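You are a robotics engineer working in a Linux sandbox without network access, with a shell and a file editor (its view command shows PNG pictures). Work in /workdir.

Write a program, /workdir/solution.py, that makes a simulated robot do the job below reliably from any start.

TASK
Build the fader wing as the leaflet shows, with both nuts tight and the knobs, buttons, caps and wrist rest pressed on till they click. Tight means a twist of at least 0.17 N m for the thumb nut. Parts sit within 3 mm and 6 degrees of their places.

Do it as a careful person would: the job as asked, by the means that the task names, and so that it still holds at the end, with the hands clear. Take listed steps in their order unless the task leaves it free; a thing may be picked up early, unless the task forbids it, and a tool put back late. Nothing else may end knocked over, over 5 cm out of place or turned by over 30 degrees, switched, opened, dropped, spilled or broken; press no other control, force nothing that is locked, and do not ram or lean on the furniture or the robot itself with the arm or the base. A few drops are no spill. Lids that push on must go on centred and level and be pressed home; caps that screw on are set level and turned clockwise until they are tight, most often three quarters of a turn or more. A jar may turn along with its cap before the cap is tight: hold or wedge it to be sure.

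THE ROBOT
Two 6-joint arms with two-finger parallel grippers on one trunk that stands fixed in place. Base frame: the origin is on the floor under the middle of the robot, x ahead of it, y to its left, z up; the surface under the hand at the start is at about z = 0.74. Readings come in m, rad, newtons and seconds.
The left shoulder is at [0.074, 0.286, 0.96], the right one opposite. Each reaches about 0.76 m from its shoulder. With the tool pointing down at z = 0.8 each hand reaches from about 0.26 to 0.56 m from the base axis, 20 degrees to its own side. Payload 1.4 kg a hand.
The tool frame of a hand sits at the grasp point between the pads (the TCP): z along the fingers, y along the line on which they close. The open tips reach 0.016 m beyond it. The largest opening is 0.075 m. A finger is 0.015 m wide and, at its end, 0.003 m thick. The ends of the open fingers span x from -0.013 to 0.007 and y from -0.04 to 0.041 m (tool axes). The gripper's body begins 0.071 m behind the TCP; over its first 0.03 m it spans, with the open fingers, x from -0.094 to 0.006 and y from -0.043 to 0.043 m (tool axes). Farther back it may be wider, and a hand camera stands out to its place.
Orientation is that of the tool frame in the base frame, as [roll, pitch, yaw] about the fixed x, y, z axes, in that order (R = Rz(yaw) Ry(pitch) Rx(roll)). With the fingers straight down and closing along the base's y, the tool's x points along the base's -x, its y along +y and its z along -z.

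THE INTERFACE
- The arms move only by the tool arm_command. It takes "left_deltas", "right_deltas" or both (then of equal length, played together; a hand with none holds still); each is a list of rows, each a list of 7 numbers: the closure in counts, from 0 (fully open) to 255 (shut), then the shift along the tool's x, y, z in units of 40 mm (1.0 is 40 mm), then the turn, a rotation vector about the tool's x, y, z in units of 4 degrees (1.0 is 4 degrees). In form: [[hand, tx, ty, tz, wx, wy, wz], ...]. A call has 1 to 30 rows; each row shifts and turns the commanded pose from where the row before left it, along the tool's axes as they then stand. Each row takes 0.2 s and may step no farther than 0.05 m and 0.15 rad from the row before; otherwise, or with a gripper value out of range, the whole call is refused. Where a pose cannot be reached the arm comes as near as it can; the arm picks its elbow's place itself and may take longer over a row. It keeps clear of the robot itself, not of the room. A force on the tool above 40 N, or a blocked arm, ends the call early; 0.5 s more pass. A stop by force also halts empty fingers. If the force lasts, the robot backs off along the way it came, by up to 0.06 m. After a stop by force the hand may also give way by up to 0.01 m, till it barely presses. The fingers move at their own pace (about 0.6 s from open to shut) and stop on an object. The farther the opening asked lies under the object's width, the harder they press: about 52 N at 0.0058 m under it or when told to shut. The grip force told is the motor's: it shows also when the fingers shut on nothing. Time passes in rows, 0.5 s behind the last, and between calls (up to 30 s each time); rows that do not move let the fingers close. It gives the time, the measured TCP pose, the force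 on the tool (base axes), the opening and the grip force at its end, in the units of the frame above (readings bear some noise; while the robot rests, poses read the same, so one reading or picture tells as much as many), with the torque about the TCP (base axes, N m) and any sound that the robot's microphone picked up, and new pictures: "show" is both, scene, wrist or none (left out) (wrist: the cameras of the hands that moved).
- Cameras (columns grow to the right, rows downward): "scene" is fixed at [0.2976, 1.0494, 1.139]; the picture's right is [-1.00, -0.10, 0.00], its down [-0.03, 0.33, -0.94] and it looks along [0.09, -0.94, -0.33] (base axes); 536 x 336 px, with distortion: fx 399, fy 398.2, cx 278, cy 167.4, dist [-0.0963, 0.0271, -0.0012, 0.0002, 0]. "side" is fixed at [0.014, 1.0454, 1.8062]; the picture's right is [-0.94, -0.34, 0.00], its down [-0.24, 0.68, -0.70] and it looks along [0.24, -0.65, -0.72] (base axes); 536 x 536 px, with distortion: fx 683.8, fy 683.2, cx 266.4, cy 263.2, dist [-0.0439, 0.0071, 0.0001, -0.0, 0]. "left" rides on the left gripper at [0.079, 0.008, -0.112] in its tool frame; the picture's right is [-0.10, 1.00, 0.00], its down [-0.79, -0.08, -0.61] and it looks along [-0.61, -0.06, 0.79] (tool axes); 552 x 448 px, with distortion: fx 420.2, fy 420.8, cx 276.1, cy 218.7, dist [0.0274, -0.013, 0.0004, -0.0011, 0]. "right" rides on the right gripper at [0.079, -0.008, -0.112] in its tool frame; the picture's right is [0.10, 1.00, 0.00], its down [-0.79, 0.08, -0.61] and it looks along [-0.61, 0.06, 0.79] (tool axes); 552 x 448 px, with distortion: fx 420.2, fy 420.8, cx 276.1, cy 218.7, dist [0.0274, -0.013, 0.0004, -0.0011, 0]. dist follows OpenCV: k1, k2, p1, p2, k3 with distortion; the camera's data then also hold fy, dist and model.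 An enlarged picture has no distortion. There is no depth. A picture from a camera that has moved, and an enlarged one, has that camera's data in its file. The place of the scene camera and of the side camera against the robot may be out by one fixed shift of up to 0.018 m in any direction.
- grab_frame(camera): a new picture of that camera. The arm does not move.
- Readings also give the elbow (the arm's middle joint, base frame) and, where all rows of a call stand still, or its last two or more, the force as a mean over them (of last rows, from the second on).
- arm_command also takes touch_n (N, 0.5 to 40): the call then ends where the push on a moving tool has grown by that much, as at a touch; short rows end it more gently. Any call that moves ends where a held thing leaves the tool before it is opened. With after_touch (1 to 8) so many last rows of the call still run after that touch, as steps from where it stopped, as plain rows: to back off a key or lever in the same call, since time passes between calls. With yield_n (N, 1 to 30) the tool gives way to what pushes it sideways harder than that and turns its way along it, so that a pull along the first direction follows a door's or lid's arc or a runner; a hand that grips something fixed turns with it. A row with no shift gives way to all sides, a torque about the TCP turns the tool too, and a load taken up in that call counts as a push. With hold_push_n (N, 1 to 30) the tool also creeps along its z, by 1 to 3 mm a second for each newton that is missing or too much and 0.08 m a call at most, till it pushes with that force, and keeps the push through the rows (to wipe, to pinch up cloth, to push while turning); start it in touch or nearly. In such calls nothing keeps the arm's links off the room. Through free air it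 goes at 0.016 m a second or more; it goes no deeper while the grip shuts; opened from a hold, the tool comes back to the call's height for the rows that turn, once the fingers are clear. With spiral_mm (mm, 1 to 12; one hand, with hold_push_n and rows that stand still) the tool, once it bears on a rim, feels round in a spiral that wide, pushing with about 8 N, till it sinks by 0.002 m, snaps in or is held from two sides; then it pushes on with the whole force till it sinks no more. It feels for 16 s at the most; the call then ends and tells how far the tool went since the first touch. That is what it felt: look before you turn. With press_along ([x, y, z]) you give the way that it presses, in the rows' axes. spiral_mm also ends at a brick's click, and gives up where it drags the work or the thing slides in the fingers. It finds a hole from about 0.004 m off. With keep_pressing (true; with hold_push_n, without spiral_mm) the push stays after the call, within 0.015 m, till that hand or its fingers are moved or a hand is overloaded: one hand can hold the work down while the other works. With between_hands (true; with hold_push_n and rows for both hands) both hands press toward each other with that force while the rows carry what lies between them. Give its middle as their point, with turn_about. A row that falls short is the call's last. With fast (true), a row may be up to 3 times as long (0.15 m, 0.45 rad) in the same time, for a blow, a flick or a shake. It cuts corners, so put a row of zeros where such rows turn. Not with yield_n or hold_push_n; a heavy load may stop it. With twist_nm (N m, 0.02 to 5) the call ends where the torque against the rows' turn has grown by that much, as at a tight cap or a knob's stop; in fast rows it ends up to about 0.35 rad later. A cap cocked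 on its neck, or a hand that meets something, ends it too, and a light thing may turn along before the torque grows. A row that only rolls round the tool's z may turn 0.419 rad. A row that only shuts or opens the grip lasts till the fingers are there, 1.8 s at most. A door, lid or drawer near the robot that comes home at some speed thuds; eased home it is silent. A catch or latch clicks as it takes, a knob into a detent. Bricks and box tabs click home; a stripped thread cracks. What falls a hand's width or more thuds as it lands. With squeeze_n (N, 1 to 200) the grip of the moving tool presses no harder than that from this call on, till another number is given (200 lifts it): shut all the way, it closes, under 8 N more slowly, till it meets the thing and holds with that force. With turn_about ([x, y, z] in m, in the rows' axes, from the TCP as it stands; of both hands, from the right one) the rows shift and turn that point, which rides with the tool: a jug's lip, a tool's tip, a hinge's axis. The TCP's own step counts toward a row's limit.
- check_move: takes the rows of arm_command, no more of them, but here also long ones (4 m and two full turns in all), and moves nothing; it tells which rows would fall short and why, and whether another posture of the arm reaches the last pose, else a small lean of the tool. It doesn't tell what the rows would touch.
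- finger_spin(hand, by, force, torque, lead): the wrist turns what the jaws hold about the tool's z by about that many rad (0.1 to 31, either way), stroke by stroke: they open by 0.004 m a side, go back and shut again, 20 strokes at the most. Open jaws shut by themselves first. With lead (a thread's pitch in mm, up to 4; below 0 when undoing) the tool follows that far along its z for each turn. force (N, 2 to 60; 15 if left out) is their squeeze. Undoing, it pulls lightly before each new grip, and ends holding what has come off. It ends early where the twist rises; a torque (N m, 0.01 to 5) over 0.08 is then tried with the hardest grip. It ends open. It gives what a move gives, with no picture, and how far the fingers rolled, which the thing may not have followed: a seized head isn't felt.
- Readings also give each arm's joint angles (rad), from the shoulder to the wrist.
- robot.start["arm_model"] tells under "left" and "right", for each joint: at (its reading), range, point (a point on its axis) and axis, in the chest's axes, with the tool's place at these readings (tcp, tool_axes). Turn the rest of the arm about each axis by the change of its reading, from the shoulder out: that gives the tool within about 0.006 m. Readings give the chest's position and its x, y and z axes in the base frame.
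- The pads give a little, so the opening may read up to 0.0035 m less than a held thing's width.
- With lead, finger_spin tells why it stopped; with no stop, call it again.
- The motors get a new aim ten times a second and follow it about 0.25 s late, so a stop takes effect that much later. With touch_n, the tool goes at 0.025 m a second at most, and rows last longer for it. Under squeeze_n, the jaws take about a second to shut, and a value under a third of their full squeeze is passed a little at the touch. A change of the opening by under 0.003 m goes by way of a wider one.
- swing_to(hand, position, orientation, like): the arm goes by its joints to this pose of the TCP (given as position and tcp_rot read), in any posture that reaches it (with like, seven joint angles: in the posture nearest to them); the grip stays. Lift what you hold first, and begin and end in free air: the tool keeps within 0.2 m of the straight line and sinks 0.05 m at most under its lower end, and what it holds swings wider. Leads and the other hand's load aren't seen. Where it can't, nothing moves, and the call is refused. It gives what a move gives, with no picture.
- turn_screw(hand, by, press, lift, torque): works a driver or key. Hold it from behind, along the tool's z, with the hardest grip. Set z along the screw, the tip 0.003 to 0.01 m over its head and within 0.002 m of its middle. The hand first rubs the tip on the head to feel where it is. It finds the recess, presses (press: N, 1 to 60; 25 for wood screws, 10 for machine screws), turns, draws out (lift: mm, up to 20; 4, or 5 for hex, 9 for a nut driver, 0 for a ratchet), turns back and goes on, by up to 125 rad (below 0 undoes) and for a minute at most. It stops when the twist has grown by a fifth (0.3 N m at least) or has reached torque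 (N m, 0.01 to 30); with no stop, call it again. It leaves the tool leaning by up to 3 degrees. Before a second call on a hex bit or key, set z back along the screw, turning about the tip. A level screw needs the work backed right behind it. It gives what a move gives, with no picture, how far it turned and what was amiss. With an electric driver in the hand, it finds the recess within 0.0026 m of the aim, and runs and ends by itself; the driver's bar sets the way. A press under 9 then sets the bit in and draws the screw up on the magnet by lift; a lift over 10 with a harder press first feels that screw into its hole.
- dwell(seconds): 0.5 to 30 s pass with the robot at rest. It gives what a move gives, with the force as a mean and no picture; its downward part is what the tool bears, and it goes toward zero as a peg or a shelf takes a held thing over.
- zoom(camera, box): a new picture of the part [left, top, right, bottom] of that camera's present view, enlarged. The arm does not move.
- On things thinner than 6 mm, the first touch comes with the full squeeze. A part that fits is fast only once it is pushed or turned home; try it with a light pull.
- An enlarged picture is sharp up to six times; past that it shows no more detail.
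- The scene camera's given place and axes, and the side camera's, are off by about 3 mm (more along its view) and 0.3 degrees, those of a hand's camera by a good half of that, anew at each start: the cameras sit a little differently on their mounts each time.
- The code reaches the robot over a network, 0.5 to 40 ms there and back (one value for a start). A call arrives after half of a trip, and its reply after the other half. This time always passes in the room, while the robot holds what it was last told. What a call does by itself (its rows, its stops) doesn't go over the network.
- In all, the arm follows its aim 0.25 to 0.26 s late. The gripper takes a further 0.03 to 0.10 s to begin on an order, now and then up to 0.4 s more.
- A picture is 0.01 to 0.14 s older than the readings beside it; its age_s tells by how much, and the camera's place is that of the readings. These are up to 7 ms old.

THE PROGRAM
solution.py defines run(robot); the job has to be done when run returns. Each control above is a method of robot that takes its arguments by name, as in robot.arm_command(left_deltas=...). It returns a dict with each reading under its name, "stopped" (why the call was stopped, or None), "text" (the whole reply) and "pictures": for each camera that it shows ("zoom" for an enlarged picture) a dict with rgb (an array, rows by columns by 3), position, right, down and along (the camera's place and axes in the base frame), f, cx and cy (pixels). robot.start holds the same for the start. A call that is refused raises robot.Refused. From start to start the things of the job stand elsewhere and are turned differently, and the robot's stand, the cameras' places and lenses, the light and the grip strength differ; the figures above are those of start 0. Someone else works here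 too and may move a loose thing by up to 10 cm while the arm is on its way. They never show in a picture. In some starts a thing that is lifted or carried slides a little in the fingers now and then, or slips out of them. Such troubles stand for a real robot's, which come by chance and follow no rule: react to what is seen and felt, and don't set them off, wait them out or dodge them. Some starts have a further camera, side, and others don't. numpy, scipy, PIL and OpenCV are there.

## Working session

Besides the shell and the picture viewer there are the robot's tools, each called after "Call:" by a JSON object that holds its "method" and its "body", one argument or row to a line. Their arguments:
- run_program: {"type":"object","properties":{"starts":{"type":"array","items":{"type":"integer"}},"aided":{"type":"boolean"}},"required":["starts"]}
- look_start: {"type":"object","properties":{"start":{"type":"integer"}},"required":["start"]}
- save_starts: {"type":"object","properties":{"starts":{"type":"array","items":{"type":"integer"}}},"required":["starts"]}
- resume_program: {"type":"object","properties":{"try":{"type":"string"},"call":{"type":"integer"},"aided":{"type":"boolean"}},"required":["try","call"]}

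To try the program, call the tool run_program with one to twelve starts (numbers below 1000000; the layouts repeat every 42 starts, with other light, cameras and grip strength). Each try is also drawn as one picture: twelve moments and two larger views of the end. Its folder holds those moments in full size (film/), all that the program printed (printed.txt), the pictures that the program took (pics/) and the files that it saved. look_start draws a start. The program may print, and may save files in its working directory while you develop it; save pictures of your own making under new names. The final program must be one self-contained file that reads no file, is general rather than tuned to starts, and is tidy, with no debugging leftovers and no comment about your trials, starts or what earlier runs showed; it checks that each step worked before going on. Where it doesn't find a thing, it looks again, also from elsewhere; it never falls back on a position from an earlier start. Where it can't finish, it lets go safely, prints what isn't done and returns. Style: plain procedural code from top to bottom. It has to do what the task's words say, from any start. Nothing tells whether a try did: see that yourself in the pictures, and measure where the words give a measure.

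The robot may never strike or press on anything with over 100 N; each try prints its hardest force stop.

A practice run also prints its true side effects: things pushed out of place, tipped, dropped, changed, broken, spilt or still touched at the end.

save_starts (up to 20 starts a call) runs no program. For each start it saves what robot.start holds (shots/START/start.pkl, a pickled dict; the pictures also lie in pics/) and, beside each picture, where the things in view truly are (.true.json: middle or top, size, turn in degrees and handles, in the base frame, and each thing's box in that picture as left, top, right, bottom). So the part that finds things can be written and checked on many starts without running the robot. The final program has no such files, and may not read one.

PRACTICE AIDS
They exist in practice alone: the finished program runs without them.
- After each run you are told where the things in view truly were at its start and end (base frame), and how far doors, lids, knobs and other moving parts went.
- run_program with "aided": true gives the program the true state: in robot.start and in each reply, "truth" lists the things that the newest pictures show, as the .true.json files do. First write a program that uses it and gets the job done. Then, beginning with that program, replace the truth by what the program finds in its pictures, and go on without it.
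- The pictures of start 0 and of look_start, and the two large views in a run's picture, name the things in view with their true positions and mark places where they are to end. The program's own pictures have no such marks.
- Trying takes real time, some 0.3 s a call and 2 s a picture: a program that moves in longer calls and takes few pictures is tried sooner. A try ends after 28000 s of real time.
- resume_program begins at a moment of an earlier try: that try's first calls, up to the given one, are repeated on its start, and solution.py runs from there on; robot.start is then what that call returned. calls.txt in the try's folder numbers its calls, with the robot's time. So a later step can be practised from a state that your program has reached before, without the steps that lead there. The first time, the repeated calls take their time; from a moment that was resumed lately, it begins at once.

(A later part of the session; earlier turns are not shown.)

```bash
cd /workdir && cat src/c_arm.py
```

```text
# ---------------------------------------------------------------- the arms

SHOULDER, UPPER_ARM, FOREARM, WRIST = 0.02, 0.264, np.hypot(0.245, 0.06), 0.0739
FOREARM_BEND = np.arctan2(0.06, 0.245)
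WRIST_TO_TCP = np.array([0.044, 0.0, 0.1663])
PAD = np.array([0.0, 0.0, 0.011])                            # where the fingertips hold a thing, from the TCP
JOINT_LOW = np.array([-2.5, -1.45, 0.42, -1.49, -1.48, -2.02])
JOINT_HIGH = np.array([2.5, 2.0, 2.9, 1.49, 1.48, 2.02])
LINK_WEIGHTS = 9.81 * np.array([0.0, 1.3, 1.0, 0.45, 0.4, 0.7])
STIFFNESS = np.array([80.0, 80.0, 80.0, 10.0, 10.0, 10.0])   # N m per rad that a motor trails its aim
FLEX = np.array([0.0, 1.7, 1.5, 11.0, 6.0, 0.0]) * 1e-3      # rad per N m that the readings miss
PLAY = np.array([2.5, 0.9, 0.9, 1.3, 1.3, 0.8]) * 1e-3       # rad that a pulling motor runs ahead of its joint
FRICTION = np.array([5.5, 10.5, 10, 11, 13, 10]) * 1e-3      # rad of lead that keeps an unloaded joint moving
DROOP = np.array([0.0, 0.35, 0.6, 0.0, 0.0, 0.0]) * 1e-3     # rad per N m that a joint rests below its aim


def chain(joints):
    """Points on the joint axes, these axes and the tool's pose, from the arm's foot."""
    swing = turn(Z * joints[0])
    pitches = np.cumsum(joints[1:4]) - [0, FOREARM_BEND, 0]
    links = np.c_[np.sin(pitches), np.zeros(3), np.cos(pitches)] * [[UPPER_ARM], [FOREARM], [WRIST]]
    points = np.cumsum([0 * X, SHOULDER * X, *links, 0 * X], axis=0) @ swing.T
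    wrist = swing @ turn(Y * pitches[2])
    axes = wrist @ turn(X * joints[4]) @ turn(Z * joints[5])
    return (points, np.array([Z, *[swing[:, 1]] * 3, wrist[:, 0], axes[:, 2]]),
            pose(axes, points[5] + axes @ WRIST_TO_TCP))


def solve_chain(tool):
    """The joint angles that give a tool pose, from the arm's foot, with the elbow up."""
    wrist = tool[:3, 3] - tool[:3, :3] @ WRIST_TO_TCP
    swing = heading(wrist)
    axes = turn(-Z * swing) @ tool[:3, :3]
    pitch = np.arctan2(axes[0, 2], axes[2, 2]) % (2 * np.pi)
    out, up = norm(wrist[:2]) - SHOULDER - WRIST * np.sin(pitch), wrist[2] - WRIST * np.cos(pitch)
    elbow = np.arccos(np.clip((out ** 2 + up ** 2 - UPPER_ARM ** 2 - FOREARM ** 2) / (2 * UPPER_ARM * FOREARM), -1, 1))
    lean = np.arctan2(out, up) - np.arctan2(FOREARM * np.sin(elbow), UPPER_ARM + FOREARM * np.cos(elbow))
    return np.array([swing, lean, elbow + FOREARM_BEND, pitch - lean - elbow - FOREARM_BEND,
                     -np.arcsin(np.clip(axes[1, 2], -1, 1)), np.arctan2(axes[1, 0], axes[1, 1])])


def burden(joints):
    """The torque of the arm's own weight on each joint."""
    points, axes, tool = chain(joints)
    middles = np.vstack([(points[:4] + points[1:5]) / 2, points[5] + [[0, 0, 0.02], [0.015, 0, 0.08]] @ tool[:3, :3].T])
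    levers = ((middles[None] - points[:, None]) * np.cross(-Z, axes)[:, None]).sum(2)
    return np.triu(levers) @ LINK_WEIGHTS


def read_pose(reply, side):
    return pose(Rotation.from_euler("xyz", reply[side + "_tcp_rot"]).as_matrix(), reply[side + "_position"])


def camera_pose(picture):
    axes = Rotation.from_matrix(np.c_[picture["right"], picture["down"], picture["along"]])
    return pose(axes.as_matrix(), picture["position"])


def new_arm(robot, side):
    start = robot.start
    mount = inv(read_pose(start, side)) @ camera_pose(start["pictures"][side])
    foot = np.add(start["chest position"], np.multiply(start["arm_model"][side]["point"][0], [1, 1, 0]))
    arm = {"robot": robot, "side": side, "foot": foot, "lens": start["pictures"][side], "read_mount": mount,
           "mount": mount, "base": pose(position=foot), "fitted_base": pose(position=foot),
           "offsets": np.zeros(6), "sightings": [], "tcp_seen": np.zeros((0, 3)), "load": 0.0,
           "sticking": np.full((2, 6), 1.55), "closure": 0, "heard": "", "parked": False, "shunned": []}
    take_reply(arm, start)
    arm["aim"] = arm["joints"]
    return arm


def take_reply(arm, reply):
    side = arm["side"]
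    arm["joints"] = solve_chain(shifted(read_pose(reply, side), -arm["foot"]))
    arm["width"] = reply[side + "_gripper_width"]
    arm["heard"] += str(reply.get("heard", ""))
    arm["reply"] = reply
    set_load(arm, arm["load"])


def set_load(arm, newtons):
    """Reckons the joints' friction, droop and bending with a weight in the hand."""
    arm["load"], torques = newtons, burden(arm["joints"])
    carried = newtons * joint_rates(arm, true_pose(arm, arm["joints"])[:3, 3])[:, 2]
    arm["friction"] = FRICTION + 1.15e-3 * np.abs(torques - carried)
    arm["droop"] = carried / STIFFNESS - DROOP * torques
    arm["bend"] = -FLEX * carried


def lost_motion(arm):
    """How far the joints lag behind their readings by gear play and under a load."""
    return PLAY * np.tanh(2.5 * (arm["aim"] - arm["joints"] - arm["droop"]) / arm["friction"]) - arm["bend"]


def true_pose(arm, joints):
    return arm["base"] @ chain(joints + arm["offsets"] + FLEX * burden(joints))[2]


def tool_pose(arm):
    """Where the tool truly is."""
    return true_pose(arm, arm["joints"] - lost_motion(arm))


def joints_for(arm, tool):
    joints = solve_chain(inv(arm["base"]) @ tool) - arm["offsets"]
    return joints - FLEX * burden(joints)


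def reach_margin(arm, tool):
    joints = joints_for(arm, tool)
    return min((joints - JOINT_LOW).min(), (JOINT_HIGH - joints).min())


def rows_through(arm, poses):
    steps = [inv(first) @ second for first, second in zip([chain(arm["aim"])[2], *poses], poses)]
    return [[arm["closure"], *np.r_[step[:3, 3] / 0.04, turn_vector(step[:3, :3]) / (4 * DEGREE)].round(9).tolist()]
            for step in steps]


def send(arm, aims, **options):
    """Aims the motors at these joint angles in turn. Tells whether the call ran to its end."""
    aims = np.clip(aims, JOINT_LOW - 0.035, JOINT_HIGH + 0.035)
    corners = [chain(aim)[2] for aim in [arm["aim"], *aims]]
    rows = rows_through(arm, [tool for pair in zip(corners, corners[1:]) for tool in straight(*pair, 0.048, 0.145)])
    arm["aim"] = aims[-1]
    before = arm["joints"]  #dev
    for first in range(0, len(rows), 30):
        reply = arm["robot"].arm_command(**{arm["side"] + "_deltas": rows[first:first + 30]}, **options)
        take_reply(arm, reply)
        if reply["stopped"] or "out of reach" in reply["text"]:
            arm["aim"] = arm["joints"]
            renew_aim(arm, arm["joints"])
            return False
    keep("send", side=arm["side"], aims=aims, before=before, after=arm["joints"], reply={k: v for k, v in reply.items() if k.startswith(arm["side"] + "_")})  #dev
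    return True


def renew_aim(arm, aim):
    """Tells the motors their aim outright: the steps from aim to aim drift, and a stop of either arm cancels them."""
    aim = np.clip(aim, JOINT_LOW - 0.035, JOINT_HIGH + 0.035)
    side, tool = arm["side"], shifted(chain(aim)[2], arm["foot"])
    with contextlib.suppress(arm["robot"].Refused):
        take_reply(arm, arm["robot"].swing_to(hand=side, position=tool[:3, 3].tolist(),
                                              orientation=Rotation.from_matrix(tool[:3, :3]).as_euler("xyz").tolist(),
                                              like=list(arm["reply"][side + "_joint angles"])))
        arm["aim"] = aim
        note("renewed", (aim - arm["joints"]) * 1000, level=2)


def trunk_room(arm, tool, opening):
    """How far the hand is from the stand of the trunk, by the readings, which is how the robot keeps clear of it."""
    hand = hand_at(shifted(chain(joints_for(arm, tool))[2], arm["foot"]), opening)
    return hand[(hand[:, 2] < 0.865) & (np.abs(hand[:, 1]) < 0.45), 0].min(initial=1) - 0.163


def present(arm):
    return arm["joints"] - lost_motion(arm)


def at_ease(arm):
    """The aim at which no motor pulls on its joint."""
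    return arm["joints"] + arm["droop"]


def drive(arm, goals, **options):
    """Takes the joints through the goals, each led by as much as its friction needs."""
    last, ways, aims = present(arm), np.zeros(6), []
    for goal in goals:
        moving = np.abs(goal - last) > 0.001
        ways, last = np.where(moving, np.sign(goal - last), ways), np.where(moving, goal, last)
        aims.append(last - arm["bend"] + arm["droop"] + ways * arm["friction"])
    return send(arm, aims + aims[-1:] * 2, **options)


def glide(arm, *goals, step=0.008):
    """Moves the tool on straight lines through the goals."""
    legs = zip([tool_pose(arm), *goals], goals)
    return drive(arm, [joints_for(arm, tool) for leg in legs for tool in straight(*leg, step, 0.06)])


def joint_rates(arm, point):
    """For each joint, how a point that rides on the tool shifts and turns with it."""
    points, axes, _ = chain(arm["joints"] + arm["offsets"])
    return np.c_[np.cross(axes, point - carry(arm["base"], points)), axes]


def nudge(arm, change):
    """Moves joints by less than they jump when they break loose, with a short tug. Learns how hard each sticks."""
    before, ways, ease = present(arm), np.sign(change), at_ease(arm)
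    cells = (ways > 0).astype(int), np.arange(6)
    send(arm, [ease + ways * arm["sticking"][cells] * arm["friction"] + 1.6 * change, ease, ease])
    short = ways * (change + before - present(arm)) / arm["friction"]
    arm["sticking"][cells] = np.clip(arm["sticking"][cells] + np.clip(short, -0.3, 0.3), 1, [3, 1.9, 3, 3, 3, 3])
    note("nudge", change * 1000, (present(arm) - before) * 1000, arm["sticking"][cells], level=2)


def line_up(arm, held, goal, tolerance, gap=0.0):
    """Nudges a frame that rides on the tool till a dip of the shoulder by the gap would bring it to the goal.

    The tolerances are sideways, in height and in yaw. Gives the distance that is left.
    """
    sticking, misses = arm["sticking"].copy(), []
    while True:
        now = tool_pose(arm) @ held
        shift, vector = difference(now, goal)
        rates = joint_rates(arm, now[:3, 3])[:, [0, 1, 2, 5]]
        along_arc = np.eye(4) - np.outer([0, 0, 1, 0], rates[1] * [1, 1, 0, 0] / rates[1, 2])
        miss, rates = np.r_[shift, vector[2]] @ along_arc + [0, 0, gap, 0], rates @ along_arc
        note("line_up", miss * 1000, vector[:2] * 1000, level=2)
        misses.append(norm(miss[:3]))
        wrong = np.array([norm(miss[:2]), abs(miss[2]), abs(miss[3])]) > tolerance
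        if not wrong.any():
            return misses[-1]
        if len(misses) > 10 or (len(misses) > 3 and min(misses[-3:]) > max(0.002, 0.75 * misses[-4])):
            arm["sticking"] = sticking
            return misses[-1]
        joints, rows = ([1, 3, 4, 5], [0, 1, 2, 3]) if wrong[1] else ([3, 4, 5], [0, 1, 3])
        change = np.zeros(6)
        change[joints] = np.linalg.lstsq(rates[joints][:, rows].T, miss[rows], rcond=0.02)[0]
        nudge(arm, np.clip(change, -0.014, 0.014) * (np.abs(change) > [0, 0, 0, 0.0006, 0.0008, tolerance[2] / 2]))


def dip(arm, depth):
    """Lowers the hand by the shoulder alone, which keeps the other joints where they were nudged."""
    shoulder = np.eye(6)[1]
    lead = depth / -joint_rates(arm, tool_pose(arm)[:3, 3])[1, 2]
    send(arm, [at_ease(arm) + shoulder * (1.3 * arm["friction"] + lead * share) for share in (0.3, 0.6, 1, 1)])


def height_over(arm, tool):
    return (tool_pose(arm) - tool)[2, 3]


def press(arm, goal, force, sway=1.0, rows=7, pull=0 * X):
    """Presses the tool down toward a pose beneath it. A sway of 1 just shakes the wrist free of its friction."""
    goal = shifted(goal, Z * height_over(arm, goal))
    aim = joints_for(arm, goal) - arm["bend"] + arm["droop"] + arm["friction"] * [0, 1, 0, 0, 0, 0]
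    aim += joint_rates(arm, carry(goal, PAD))[:, :3] @ (pull - force * Z) / STIFFNESS
    waves = np.sin(np.arange(rows)[:, None] * [1.05, 1.57, 1.57, 0.85, 1.25, 1.05] + [1.57, 0, 3.14, 0, 4.71, 0.5])
    return send(arm, [(arm["aim"] + aim) / 2, *(aim + waves * arm["friction"] * [1, 0.3, 0.3, sway, sway, sway]), aim])


def feel_round(arm):
    """Lets the tool seek an opening beneath it, in a spiral."""
    send(arm, [arm["aim"]] * 4, hold_push_n=5, spiral_mm=7, press_along=(-tool_pose(arm)[2, :3]).tolist())
    renew_aim(arm, at_ease(arm))


def closure_for(width):
    return int(np.clip(255 * (1 - width / 0.075), 0, 255))


def set_opening(arm, width):
    arm["closure"] = closure_for(width)
    send(arm, [at_ease(arm)] * 3, squeeze_n=200)
```

```bash
cd /workdir && cat src/f_find.py
```

```text
# ---------------------------------------------------------------- the parts

# turns: how many times a part looks the same in a full turn. hue: its colour, in degrees.
# lies: how it may be tipped, in degrees about its x and y. grips: a point, the width there and the way of closing.
# mouth: how high above its seat it meets what guides it, in mm. topple: how far from upright it may be let go.
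KINDS = {
    "fader": {"shape": FADER, "turns": 1, "hue": 48, "span": 0.13, "lies": [(0, 0), (90, 0), (-90, 0)],
              "grips": [((-5, 0, 14), 15.4, Y), ((-15.2, 0, 33), 7, X), ((5, 0, 10.7), 21.5, Z)], "sure": 0.72, "mouth": 5.5, "topple": 20, "weight": 0.8},
    "plate": {"shape": PLATE, "turns": 1, "hue": None, "span": 0.3, "lies": [(0, 0)],
              "grips": [((12, 0, 11), 20, X)], "sure": 0.8, "mouth": 19.5, "topple": 0, "lean": 9, "weight": 4.5},
    "nut": {"shape": NUT, "turns": 24, "hue": None, "span": 0.05, "lies": [(0, 0), (35, 0), (65, 0), (90, 0), (145, 0), (180, 0)],
            "grips": [((0, 0, 11.5), 22, Y), ((0, 0, 8.5), 17, Z)], "sure": 0.7, "mouth": 17, "topple": 22, "lean": 5, "short": 8},
    "button": {"shape": BUTTON, "turns": 4, "hue": 171, "span": 0.05, "lies": [(0, 0), (45, 0), (90, 0)],
               "grips": [((0, 0, 7.5), 16, Y), ((0, 0, 6.5), 13, Z)], "sure": 0.7, "mouth": 6.5, "topple": 28},
    **{colour + " knob": {"shape": KNOB, "turns": 24, "hue": hue, "span": 0.05, "lies": [(0, 0), (35, 0), (90, 0), (180, 0)],
                          "grips": [((0, 0, 10.5), 15.8, Y), ((0, 0, 9.5), 19, Z)], "sure": 0.7, "mouth": 11.8, "topple": 24}
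       for colour, hue in (("red", 2), ("yellow", 46), ("green", 127), ("blue", 222))},
    "cap": {"shape": CAP, "turns": 2, "hue": None, "span": 0.05, "lies": [(0, 0), (45, 0), (0, 25), (90, 0), (0, 90)],
            "grips": [((0, 0, 8), 13, Y), ((0, 0, 8), 24, X), ((0, 0, 7), 14, Z)], "sure": 0.88, "mouth": 11, "topple": 25},
    "wrist rest": {"shape": REST, "turns": 2, "hue": None, "span": 0.3, "lies": [(0, 0), (0, 22), (0, 90)],
                   "grips": [((0, 0, 16), 26, X), ((7, 0, 10.5), 21, Z), ((0, 0, 4), 26, X)], "sure": 0.85, "mouth": 8.5, "topple": 36, "lean": 9, "short": 4, "weight": 0.8},
}
BOXES = ("button", "cap", "wrist rest")
SEATS = [*(("fader", (-30.6, y, 10.7)) for y in CHANNELS), ("plate", (15, 0, 32.5)),
         ("nut", (-20, 90, 35)), ("nut", (-20, -90, 35)), *(("button", (63, y, 36.5)) for y in CHANNELS),
         *((colour + " knob", (99, y, 36.5)) for colour, y in zip(("red", "yellow", "green", "blue"), CHANNELS)),
         *(("cap", (-45.8, y, 36.5)) for y in CHANNELS), ("wrist rest", (-111.2, 0, 20.3))]


def middle_of(shape, frame=np.eye(4)):
    return carry(frame, (shape["corners"].min(0) + shape["corners"].max(0)) / 2)


def surface_points(shape, frame):
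    return carry(frame, np.vstack([shape["corners"], shape["ends"].mean(1)]))


def fixed_things(world):
    return [(CHASSIS["solids"], world["chassis"]),
            *((KINDS[kind]["shape"]["solids"], world["chassis"] @ seat) for kind, seat in world["fitted"])]


def loose_things(world, but=None):
    return [(KINDS[part["kind"]]["shape"]["solids"], part["pose"]) for part in world["parts"] if part is not but]


def height_map(world, things=()):
    """For each square millimetre of the bench, how high the things on it reach."""
    heights = np.full(MAP_SIZE[::-1], TABLE, np.float32)
    things = [(ROBOT_STAND, pose()), (BENCH, world["bench"]), *fixed_things(world), *things]
    solids = [carry(frame, solid * MM) for solids, frame in things for solid in solids]
    for solid in sorted(solids, key=lambda solid: solid[:, 2].max()):
        cells = np.rint((solid[:, :2] - MAP_CORNER) / MM).astype(np.int32)
        cv2.fillConvexPoly(heights, cv2.convexHull(cells), float(solid[:, 2].max()))
    return heights


def clearance(heights, points):
    return (points[:, 2] - map_at(heights, points)).min()


def map_ground(world):
    world["ground"] = cv2.erode(height_map(world), np.ones((7, 7)))


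def on_chassis(world, point):
    return (np.abs(carry(inv(world["chassis"]), point)[:2]) < [0.125, 0.119]).all()


def parts_of(world, kind):
    return [part for part in world["parts"] if part["kind"] == kind]


def strike_off(world, part):
    world["parts"] = [other for other in world["parts"] if other is not part]


def still_needed(world, kind):
    return sum(name == kind for name, _ in SEATS[len(world["fitted"]):])


def doubtful(part):
    return part["score"] <= KINDS[part["kind"]]["sure"]


def sought(world, kind):
    """Whether a part of this kind is missing from the list, or is on it with doubts."""
    return sum(not doubtful(part) for part in parts_of(world, kind)) < still_needed(world, kind)


# ---------------------------------------------------------------- finding the parts

def stand(world, view, shape, frame):
    """Slides a shape along the line of sight until it rests on what lies beneath it."""
    for _ in range(2):
        sight = middle_of(shape, frame) - view["camera"][:3, 3]
        frame = shifted(frame, -sight / min(sight[2], -0.02) * clearance(world["ground"], surface_points(shape, frame)))
    return frame


def mark_evidence(view, shape, frame):
    samples, ways = outline(view, shape, frame, among=shape["drawn"])
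    if len(samples) < 6 or abs(unit(view["camera"][:3, 3] - middle_of(shape, frame)) @ frame[:3, 2]) < 0.3:
        return 0.0
    reach = max(2, 0.5 * MM * view["f"] / norm(frame[:3, 3] - view["camera"][:3, 3]))
    return np.mean(find_edges(view, carry(frame, samples), ways @ frame[:3, :3].T, reach)[2] > 0.4) - 0.4


def refit(world, view, kind, guess, reach):
    """Fits a part that rests on the bench, lying flat unless it clearly leans. Gives its pose and a score."""
    shape = KINDS[kind]["shape"]
    free = track(view, shape, guess, reach, (0.01, 0.01, 0.003, 0.3, 0.3, 0.3))[0]
    free, score = track(view, shape, stand(world, view, shape, free), reach / 3, (0.005, 0.005, 0.001, 0.2, 0.2, 0.2))
    if KINDS[kind]["turns"] > 4:
        free = free @ pose(turn(Z * (heading(free[2]) - np.pi / 2)))
    axis = np.abs(free[2, :3]).argmax()
    lean = np.cross(free[:3, axis] * np.sign(free[2, axis]), Z)
    beneath = map_at(world["ground"], carry(free, shape["corners"])[:, None] + post(0, 0, 7, [0]) * MM)
    on_both_rims = kind == "nut" and 0.35 < free[2, 2] < 0.55
    fits = [(free, score - (0 if on_both_rims else 0.06 if np.ptp(beneath) > 0.003 else 0.2))]
    if norm(lean) < 0.3:
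        flat = stand(world, view, shape, turned(free, unit(lean) * np.arcsin(norm(lean)), middle_of(shape, free)))
        fits.append(track(view, shape, flat, reach / 3, (0.005, 0.005, 0.001, 0.002, 0.002, 0.2)))
    frame, score = max(fits, key=lambda fit: fit[1])
    mask = silhouette(view, shape["solids"], frame)
    if kind in BOXES:
        flipped = turned(frame, frame[:3, 0] * np.pi, middle_of(shape, frame))
        if mark_evidence(view, shape, flipped) > mark_evidence(view, shape, frame) + 0.1:
            frame = flipped
        marked = max(mark_evidence(view, shape, frame), 0)
        score += 0.25 * marked * (kind == "cap") - 0.3 * max(0.8 - weakest_side(view, shape, frame), 0)
        score -= 3 * max(printed_share(view, mask, frame) - 0.03 - 0.2 * marked, 0)
    elif kind == "nut" and abs(frame[2, 2]) < 0.3:
        score -= 0.4 * max(0.3 - weakest_side(view, shape, frame), 0)
    return frame, (score + 0.05 * (frame[2, 2] > 0.99)) * coloured_as(view, kind, mask)


def weakest_side(view, shape, frame):
    """The least share of a box's outline that is found along any one of its sides."""
    samples, ways = outline(view, shape, frame, 1000, ~shape["drawn"])
    if len(samples) < 12:
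        return 0.0
    found = find_edges(view, carry(frame, samples), ways @ frame[:3, :3].T, 2)[2] > 0
    sides = np.c_[samples < shape["corners"].min(0) + 2 * MM, samples > shape["corners"].max(0) - 2 * MM].T
    return min([1, *(found[side].mean() for side in sides if side.sum() > 7)])


def printed_share(view, mask, frame):
    """The share of the masked pixels that lie in thin dark strokes, as on a label."""
    size = int(2.5 * MM * view["f"] / norm(frame[:3, 3] - view["camera"][:3, 3])) + 2
    level = cv2.GaussianBlur(view["rgb"][..., 2], (0, 0), 1)
    strokes = cv2.morphologyEx(level, cv2.MORPH_BLACKHAT, np.ones((size, size))) > 0.15 * level + 15
    return np.sum(strokes & cv2.erode(np.uint8(mask), np.ones((size, size)))) / (mask.sum() + 1)


def hue_share(view, mask, hue):
    """The share of the masked pixels that have this hue."""
    if "hsv" not in view:
        view["hsv"] = cv2.cvtColor(view["rgb"].astype(np.float32), cv2.COLOR_RGB2HSV)
    hues, strength, _ = view["hsv"][mask & ~view["covered"]].T
    return np.sum((np.abs((hues - hue + 180) % 360 - 180) < 24) & (strength > (0.45 if hue < 90 else 0.25))) / (len(hues) + 1)


def coloured_as(view, kind, mask):
    if KINDS[kind]["hue"] is not None:
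        return hue_share(view, mask, KINDS[kind]["hue"]) > (-1 if kind == "fader" else 0.4)
    if kind == "wrist rest":
        return mask.any() and np.median(view["rgb"][mask]) < 0.6 * np.percentile(view["rgb"], 85)
    if kind == "cap" and np.sum(view["rgb"][mask] @ [1, 0, -1]) < 0:
        return False
    return max(hue_share(view, mask, hue) for hue in (2, 46, 127, 171, 222)) < 0.6


def landmark(kind):
    """The point by which a part is found: its middle, or a fader's motor."""
    return np.array([45.6, 0, 12]) * MM if kind == "fader" else middle_of(KINDS[kind]["shape"])


def recognise(world, view, kind, point, yaws=None, reach=0.009):
    """Tries the ways in which a part may lie with its landmark at a point. Gives a pose and a score."""
    shape, turns, span = (KINDS[kind][key] for key in ("shape", "turns", "span"))
    fits = []
    for lie in KINDS[kind]["lies"]:
        every = np.radians(np.arange(0, 360 / (turns if sum(lie) % 180 == 0 else 1), 4 if span > 0.1 else 15))
        rotations = [turn(Z * yaw) @ turn(np.radians([*lie, 0])) for yaw in (every if yaws is None else yaws)]
        guesses = [stand(world, view, shape, pose(rotation, point - rotation @ landmark(kind))) for rotation in rotations]
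        fits += [refit(world, view, kind, facing_out(world, kind, guess), 0.0015 + span / 80)
                 for guess in slide(view, shape, guesses, 0.04 if span > 0.2 else reach)[:7 if kind == "nut" else 4]]
    return max(fits, key=lambda fit: fit[1])


def facing_out(world, kind, frame):
    """A box on its side is taken to point away from the board, as one that toppled off it does, till it shows otherwise."""
    place = carry(inv(world["bench"]), frame[:3, 3]) * [1, 1, 0]
    outward = world["bench"][:3, :3] @ (place - np.clip(place, [-0.13, -0.37, 0], [0.13, 0.37, 0]))
    if kind in BOXES and frame[2, 2] < 0.3 and frame[:3, 2] @ outward < 0:
        return turned(frame, frame[:3, 0] * np.pi, middle_of(KINDS[kind]["shape"], frame))
    return frame


def from_above(world, view):
    """A view redrawn as seen from above: the picture, its points and which of them show open bench."""
    steps = np.arange(-250, 251) * MM
    points = on_level(view, view["centre"] - [0, 60], BOARD + 0.004) + np.stack(np.meshgrid(steps, steps, 0), -1)[:, :, 0]
    pixels = project(view, points).astype(np.float32)
    shown = cv2.remap(np.uint8(~view["covered"]), pixels, None, cv2.INTER_NEAREST)
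    shown &= (map_at(world["ground"], points) < BOARD + 0.038) & (points[..., 0] > world["bench"][0, 3] - 0.215)
    return cv2.remap(view["rgb"], pixels, None, cv2.INTER_LINEAR), points, cv2.erode(shown, np.ones((5, 5)))


def closed_outlines(world, view, least):
    """The points that have edges all around them, as a small part has, the clearest first."""
    picture, points, shown = from_above(world, view)
    maps, total = edge_maps(picture), 0
    for k in range(16):
        ends = np.rint(16 + np.outer([5, 15], turn(Z * k * np.pi / 8)[:2, 0])).astype(int)
        total += np.log(np.clip(cv2.dilate(maps[k % 8] * shown, cv2.line(np.zeros((33, 33), np.uint8), *ends, 1)), 0.02, 0.4))
    score = cv2.GaussianBlur(np.exp(total / 16), (0, 0), 2) * shown
    peaks = (score == cv2.dilate(score, np.ones((15, 15)))) & (score > least)
    return points[peaks][np.argsort(-score[peaks])]


def bars(world, view):
    """The middle and the heading of each long dark bar."""
    picture, points, shown = from_above(world, view)
    level = np.log(cv2.medianBlur(picture.max(2), 5) + np.float32(25))
    darker = cv2.morphologyEx(np.where(shown, level, level[shown > 0].max(initial=0)), cv2.MORPH_BLACKHAT, np.ones((45, 45)))
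    found = []
    for least in (0.25, 0.5):
        mask = cv2.morphologyEx(np.uint8(darker > least) & shown, cv2.MORPH_OPEN, np.ones((11, 11)))
        for contour in cv2.findContours(mask, cv2.RETR_EXTERNAL, cv2.CHAIN_APPROX_SIMPLE)[0]:
            (column, row), sides, angle = cv2.minAreaRect(contour)
            if 90 < max(sides) < 240 and min(sides) < 48:
                found.append((points[int(row), int(column)], (angle + 90 * (sides[0] > sides[1])) * DEGREE))
    return found


def explained(world, view, thorough):
    """The pixels that show known things. A thorough search also looks on the chassis."""
    things = [(solids, frame) for solids, frame in fixed_things(world)
              if not thorough or np.ptp(solids[0][:, 0]) < 200]
    things += [thing for thing, part in zip(loose_things(world), world["parts"]) if not doubtful(part)]
    mask = sum((silhouette(view, *thing) for thing in things), np.zeros(view["covered"].shape, np.uint8))
    return cv2.dilate(mask, np.ones((7, 7))) > 0


def disc(view, point, radius):
    return silhouette(view, [lathe([(radius, 0)], sides=12)], pose(position=point))


def enter_part(world, view, kind, frame, score):
    """Lists a part that fits well and is in full view. Gives the places that deserve another look."""
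    shape = KINDS[kind]["shape"]
    frame = stand(world, view, shape, frame)
    middle = middle_of(shape, frame)
    shown = in_view(view, carry(frame, np.vstack([shape["solids"][0], *shape["marks"]]) * MM)).mean()
    note("  fit", kind, float(score), float(shown), middle * 1000, "tilt", int(np.degrees(np.arccos(np.clip(frame[2, 2], -1, 1)))), level=1 if score > 0.6 else 2)
    score -= 0.03 * sum(norm(miss - middle) < 0.011 for miss in world["misses"])
    twins = [part for part in world["parts"] if norm(middle_of(KINDS[part["kind"]]["shape"], part["pose"]) - middle) < 0.011]
    least = max([KINDS[kind]["sure"] if on_chassis(world, middle) else 0.58, *(twin["score"] for twin in twins)])
    if score < least or middle[0] < world["bench"][0, 3] - 0.21 or not all(doubtful(twin) for twin in twins):
        return []
    if shown < (0.5 if norm(project(view, middle) - view["centre"] + [0, 70]) < 50 else 0.85):
        return [middle] * bool(score > KINDS[kind]["sure"] - 0.1)
    for twin in twins:
        strike_off(world, twin)
    world["parts"].append({"kind": kind, "pose": frame, "score": score})
    keep("part", name=kind, pose=frame, view=view["n"], score=score)  #dev
    if len(parts_of(world, kind)) > still_needed(world, kind):
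        strike_off(world, min(parts_of(world, kind), key=lambda part: part["score"]))
    return [middle] * bool(0 <= KINDS[kind]["sure"] - score < 0.08)


def examine(world, arm, view, kinds, thorough):
    """Lists the missing parts of these kinds that a view shows. Gives the places that deserve another look."""
    def wanted(kind):
        return kind in kinds and sought(world, kind)

    def new(point):
        return not explained(world, view, thorough)[disc(view, point, 2)].any()

    doubts = []
    if wanted("plate"):
        beside = {**view, "covered": view["covered"] | explained(world, view, thorough)}
        found = search_view(beside, PLATE, np.arange(-180, 180, 5) if thorough else np.arange(-15, 16, 5))[0]
        doubts += enter_part(world, view, "plate", *refit(world, view, "plate", found, 0.003))
    for point, yaw in bars(world, view):
        if wanted("wrist rest") and new(point):
            found = recognise(world, view, "wrist rest", point, yaw + np.radians([-2, 0, 2, 178, 180, 182]))
            doubts += enter_part(world, view, "wrist rest", *found)
    points = closed_outlines(world, view, 0.12 if thorough else 0.18)
    for point in points:
        if wanted("fader") and hue_share(view, disc(view, point, 11), KINDS["fader"]["hue"]) > 0.02 and new(point):
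            found, score = recognise(world, view, "fader", point)
            if score > 0.55:
                close = look(arm, middle_of(FADER, found), 0.14)
                doubts += enter_part(world, close, "fader", *recognise(world, close, "fader", point))
    for point in points:
        middle = disc(view, point, 6)
        likely = [kind for kind in KINDS if wanted(kind) and KINDS[kind]["span"] < 0.1 and coloured_as(view, kind, middle)]
        if likely and new(point) and not view["covered"][middle].any():
            close = look(arm, point, 0.05)
            fits = [(kind, *recognise(world, close, kind, point)) for kind in likely]
            doubts += enter_part(world, close, *max(fits, key=lambda fit: fit[2]))
    return doubts


def survey(world, kinds, start, thorough):
    """Looks over the bench, outward from a starting point, until no part of these kinds is missing."""
    unseen = carry(world["bench"], block(range(-190, 280, 10), range(-600, 480, 10), [0]) * MM)
    unseen = unseen[map_at(world["ground"], unseen) < BOARD + (0.038 if thorough else 0.001)]
    doubts, visited = [], [Z]
    while (len(unseen) or doubts) and any(sought(world, kind) for kind in kinds):
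        if doubts:
            point = doubts.pop()
            if norm(visited - point, axis=1).min() < 0.02:
                continue
        else:
            point = unseen[norm(unseen - start, axis=1).argmin()]
            around = unseen[norm(unseen - point, axis=1) < (0.11 if thorough else 0.17)]
            point = around[norm(around - around.mean(0), axis=1).argmin()]
        visited.append(point)
        unseen = unseen[norm(unseen - point, axis=1) > 0.035]
        arm = take_arm(world, "left" if point[1] > 0 else "right")
        tool = overlook(arm, point, [0.26, 0.3, 0.22, 0.35] if thorough else [0.33, 0.29, 0.37, 0.25])
        if tool is not None:
            arm["closure"] = 0
            travel(arm, tool, BOARD + 0.13)
            view = look(arm)
            note("survey", arm["side"], point * 1000, len(unseen))
            doubts += examine(world, arm, view, kinds, thorough)
            seen = np.all([in_view(view, unseen + corner) for corner in post(0, 0, 13, [8]) * MM], axis=0)
            unseen = unseen[~seen | (unit(view["camera"][:3, 3] - unseen)[:, 2] < 0.7)]
```

```bash
cd /workdir && cat src/g_grasp.py
```

```text
# ---------------------------------------------------------------- choosing how to take a part and where to set it

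def obstacle_map(world, but=None):
    return cv2.dilate(height_map(world, loose_things(world, but)), np.ones((3, 3)))


@functools.cache
def grasps_for(kind):
    """The ways to hold a part: tool poses in its frame, the width between the pads and a cost."""
    turns, grasps = KINDS[kind]["turns"], []
    for number, (point, width, closing) in enumerate(KINDS[kind]["grips"]):
        steps = range(turns if point[0] else 1 if closing[2] else turns // 2)
        backs = (0, 3, 5, 7) if closing[2] else (0, 2, 4)
        for step, side, angle, back in itertools.product(steps, (1, -1), np.arange(56) * 360 / 56, backs):
            ahead = turn(closing * angle * DEGREE) @ np.roll(closing, 1)
            axes = np.c_[np.cross(side * closing, ahead), side * closing, ahead]
            tool = pose(turn(Z * 2 * np.pi * step / turns)) @ pose(axes, (point - back * ahead) * MM - axes @ PAD)
            grasps.append({"tool": tool, "width": width * MM, "cost": 0.04 * back * min(back, 4) + 0.4 * number + 2 * (width < 10)})
    return grasps


def way_up(tool):
    """The direction nearest to straight up in which open fingers slide off what lies between them."""
    return unit(Z - tool[2, 1] * tool[:3, 1])


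def effort(arm, obstacles, tool, width, gaps):
    """How awkward a pose is for the hand, infinite if it can't be taken, and the best of the gaps beside the part."""
    joints = solve_chain(inv(arm["base"]) @ tool) - arm["offsets"]
    margin = min((joints - JOINT_LOW).min(), (JOINT_HIGH - joints).min())
    if margin < 0.07 or tool[2, 2] > -0.35:
        return np.inf, 0
    cost = 1.5 * max(1.25 - joints[2], 0) + 14 * max(0.95 - joints[2], 0) ** 2 + 3 * max(0.25 - margin, 0)
    cost += 2 * (1 + tool[2, 2]) + 0.05 * joints[5] ** 2
    room, choices = clearance(obstacles, hand_at(tool, width)), [(np.inf, 0)]
    for gap in gaps:
        if room > 0.8 * MM:
            room = min(room, clearance(obstacles, hand_at(tool, width + 2 * gap * MM)))
        spare = trunk_room(arm, tool, width + 2 * gap * MM) if room > 0.8 * MM and tool[0, 3] < 0.32 else 1
        if room > 0.8 * MM and spare > 0:
            tight = 0.3 * max(2.5 - room / MM, 0) + 0.08 * max(15 - spare / MM, 0)
            choices.append((cost + tight + 4 / gap - 4 / gaps[-1], gap * MM))
    return min(choices)


def best_goal(arm, obstacles, grasp, goals):
    """Of the poses in which a held part might be set down, each with its cost, the easiest: cost, gap and pose."""
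    best = np.inf, 0, None
    for goal, extra, steepest in goals:
        tool = goal @ grasp["tool"]
        if extra < best[0] and -tool[2, 2] > np.cos(steepest * DEGREE):
            cost, gap = effort(arm, obstacles, tool, grasp["width"], (2.5, 4.5))
            if cost + extra < best[0]:
                best = cost + extra, gap, goal
    return best


def ways_to_take(arm, obstacles, part, skews):
    """The poses from which an arm can grip a part. A skew rolls, turns and shifts the hand off the square grip."""
    takes, widened = [], cv2.dilate(obstacles, np.ones((9, 9)))
    corners = carry(part["pose"], KINDS[part["kind"]]["shape"]["corners"])
    for grasp in grasps_for(part["kind"]):
        square = part["pose"] @ grasp["tool"]
        if square[2, 2] > -0.5 or abs(square[2, 1]) > 0.65:
            continue
        along = unit(np.cross(square[:3, 1], Z))
        for roll, yaw, shift in skews:
            tool = shifted(turned(square, roll * along + yaw * Z, carry(square, PAD)), shift * MM * along)
            width = grasp["width"] + 0.015 * (abs(roll) + abs(yaw))
            if KINDS[part["kind"]]["span"] < 0.1:
                width = np.ptp(corners @ tool[:3, 1])
            cost, gap = effort(arm, obstacles, tool, width, (2, 3.5, 6, 9))
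            if cost < np.inf:
                tried = sum(norm(np.r_[difference(tool, other)] / np.repeat([0.02, 0.2], 3)) < 1 for other in arm["shunned"])
                cost += grasp["cost"] + 5 * abs(roll) + 3.5 * abs(yaw) + 0.2 * abs(shift) + 2 * abs(square[2, 1]) + 1.5 * tried
                cramped = clearance(widened, hand_at(tool, width + 2 * gap)) < 0
                eye = carry(tool, arm["mount"][:3, 3]) + 0.035 * Z
                cost += 0.3 * cramped + 2.5 * screened(obstacles, eye, corners[::len(corners) // 12 + 1]).mean() ** 2
                takes.append({"cost": cost, "tool": tool, "grasp": grasp, "opening": width + 2 * gap, "narrow": gap < 0.005 or cramped})
    return takes


def plan_move(world, arm, part, make_goals, skews=((0, 0, 0),), like=None):
    """The easiest way for an arm to take a part so that it can set it down at one of the goals."""
    obstacles = obstacle_map(world, part)
    takes = ways_to_take(arm, obstacles, part, skews)
    goals = make_goals(world, arm, part, obstacles) if takes else []
    for take in takes if like is not None else ():
        take["cost"] += 0.7 * min(norm(take["tool"] - like), 1)
    best = {"cost": np.inf}
    for take in sorted(takes, key=lambda take: take["cost"])[:400]:
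        if goals and take["cost"] + goals[0][1] + 0.15 < best["cost"]:
            cost, gap, goal = best_goal(arm, obstacles, take["grasp"], goals)
            if take["cost"] + cost < best["cost"]:
                best = {**take, "cost": take["cost"] + cost, "gap": gap, "goal": goal,
                        "arm": arm, "part": part, "make_goals": make_goals, "skews": skews}
    return best


def seat_goals(world, arm, part, obstacles):
    """The poses in which a part fits the next seat, each with a cost and the steepest lean of the tool."""
    kind, place = SEATS[len(world["fitted"])]
    turns, raised = KINDS[kind]["turns"], np.add(place, Z * KINDS[kind].get("short", 0)) * MM
    return [(world["chassis"] @ pose(turn(Z * 2 * np.pi * k / turns), raised), 0, KINDS[kind].get("lean", 32))
            for k in range(turns)]


def board_goals(world, arm, part, obstacles):
    """Free places on the board where a part can be set down: upright, or else lying so that it is easy to right."""
    kind, frame = KINDS[part["kind"]], part["pose"]
    points = np.vstack([kind["shape"]["corners"][::3], kind["shape"]["ends"].mean(1)[::5]]) - middle_of(kind["shape"])
    free = cv2.distanceTransform(np.uint8(np.abs(obstacles - BOARD) < 0.001), cv2.DIST_L2, 3) * MM
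    spots = carry(world["bench"], block(range(-140, 141, 20), range(-380, 381, 20), [0]) * MM)
    spots = spots[map_at(free, spots) > 0.02]
    from_arm, from_left = ((spots - each["foot"]) * [1, 1, 0] for each in (arm, world["left"]))
    righting, shares = swing_between(frame[:3, 2], Z), (0.5, 1)
    if frame[2, 2] < -0.6:
        righting, shares = swing_between(frame[:3, int(part["kind"] != "wrist rest")], Z), (0.4, 0.75)
    turns = [(righting, 0)]
    if norm(righting) > 0.3:
        turns += [(righting - unit(righting) * share * kind["topple"] * DEGREE, 0.9 * share) for share in shares]
        turns += [(0 * Z, 6 if kind["span"] > 0.1 else 4)]
    goals = []
    for (vector, extra), yaw in itertools.product(turns, np.radians(np.arange(0, 360, 20))):
        rotation = turn(Z * yaw) @ turn(vector) @ frame[:3, :3]
        spread, lying = points @ rotation.T, abs(rotation[2, 2]) < 0.6
        room = map_at(free, spots[:, None] + spread).min(1)
        far = np.abs(norm(from_arm, axis=1) - 0.36) + 2 * np.abs(norm(from_left, axis=1) - (0.48 if lying else 0.36))
        if lying:
            far += 0.15 * (1 + unit(from_left) @ rotation[:, 2])
        elif kind["span"] > 0.1:
            askew = kind["turns"] * heading(world["chassis"][:3, :3].T @ rotation[:, 0])
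            far += 0.25 * abs(np.angle(np.exp(1j * askew))) / kind["turns"]
        for plenty in (0.025, 0.06):
            best = np.argmin(2 * far + 30 * np.maximum(plenty - room, 0))
            if room[best] > 0.008:
                position = spots[best] - Z * spread[:, 2].min() - rotation @ middle_of(kind["shape"])
                goals.append((pose(rotation, position), extra + 2 * far[best], 64))
    return sorted(goals, key=lambda goal: goal[1])


def choose_move(world, kind):
    """The next move toward fitting a part: straight to its seat, else to a better place, else clearing its neighbours."""
    parts, arms = parts_of(world, kind), (world["left"], world["right"])
    moves = [plan_move(world, world["left"], part, seat_goals) for part in parts]
    if min(move["cost"] for move in moves) > 2.2:
        moves += [plan_move(world, arm, part, board_goals) for part in parts for arm in arms]
    if min(move["cost"] for move in moves) > 4:
        skews = [(0.28, 0, 0), (-0.28, 0, 0), (0, 0.7, 0), (0, -0.7, 0), *itertools.product([0], (0, 0.35, -0.35), (0, 2.5, -2.5))]
        moves += [plan_move(world, arm, part, board_goals, skews) for part in parts for arm in arms]
    if min(move["cost"] for move in moves) == np.inf:
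        near = [other for other in world["parts"] if other["kind"] not in (kind, "plate")
                and any(norm(other["pose"][:3, 3] - part["pose"][:3, 3]) < 0.08 for part in parts)]
        moves += [plan_move(world, arm, other, board_goals) for other in near for arm in arms]
    return min(moves, key=lambda move: move["cost"] + 1.5 * (move.get("make_goals") is board_goals))
```

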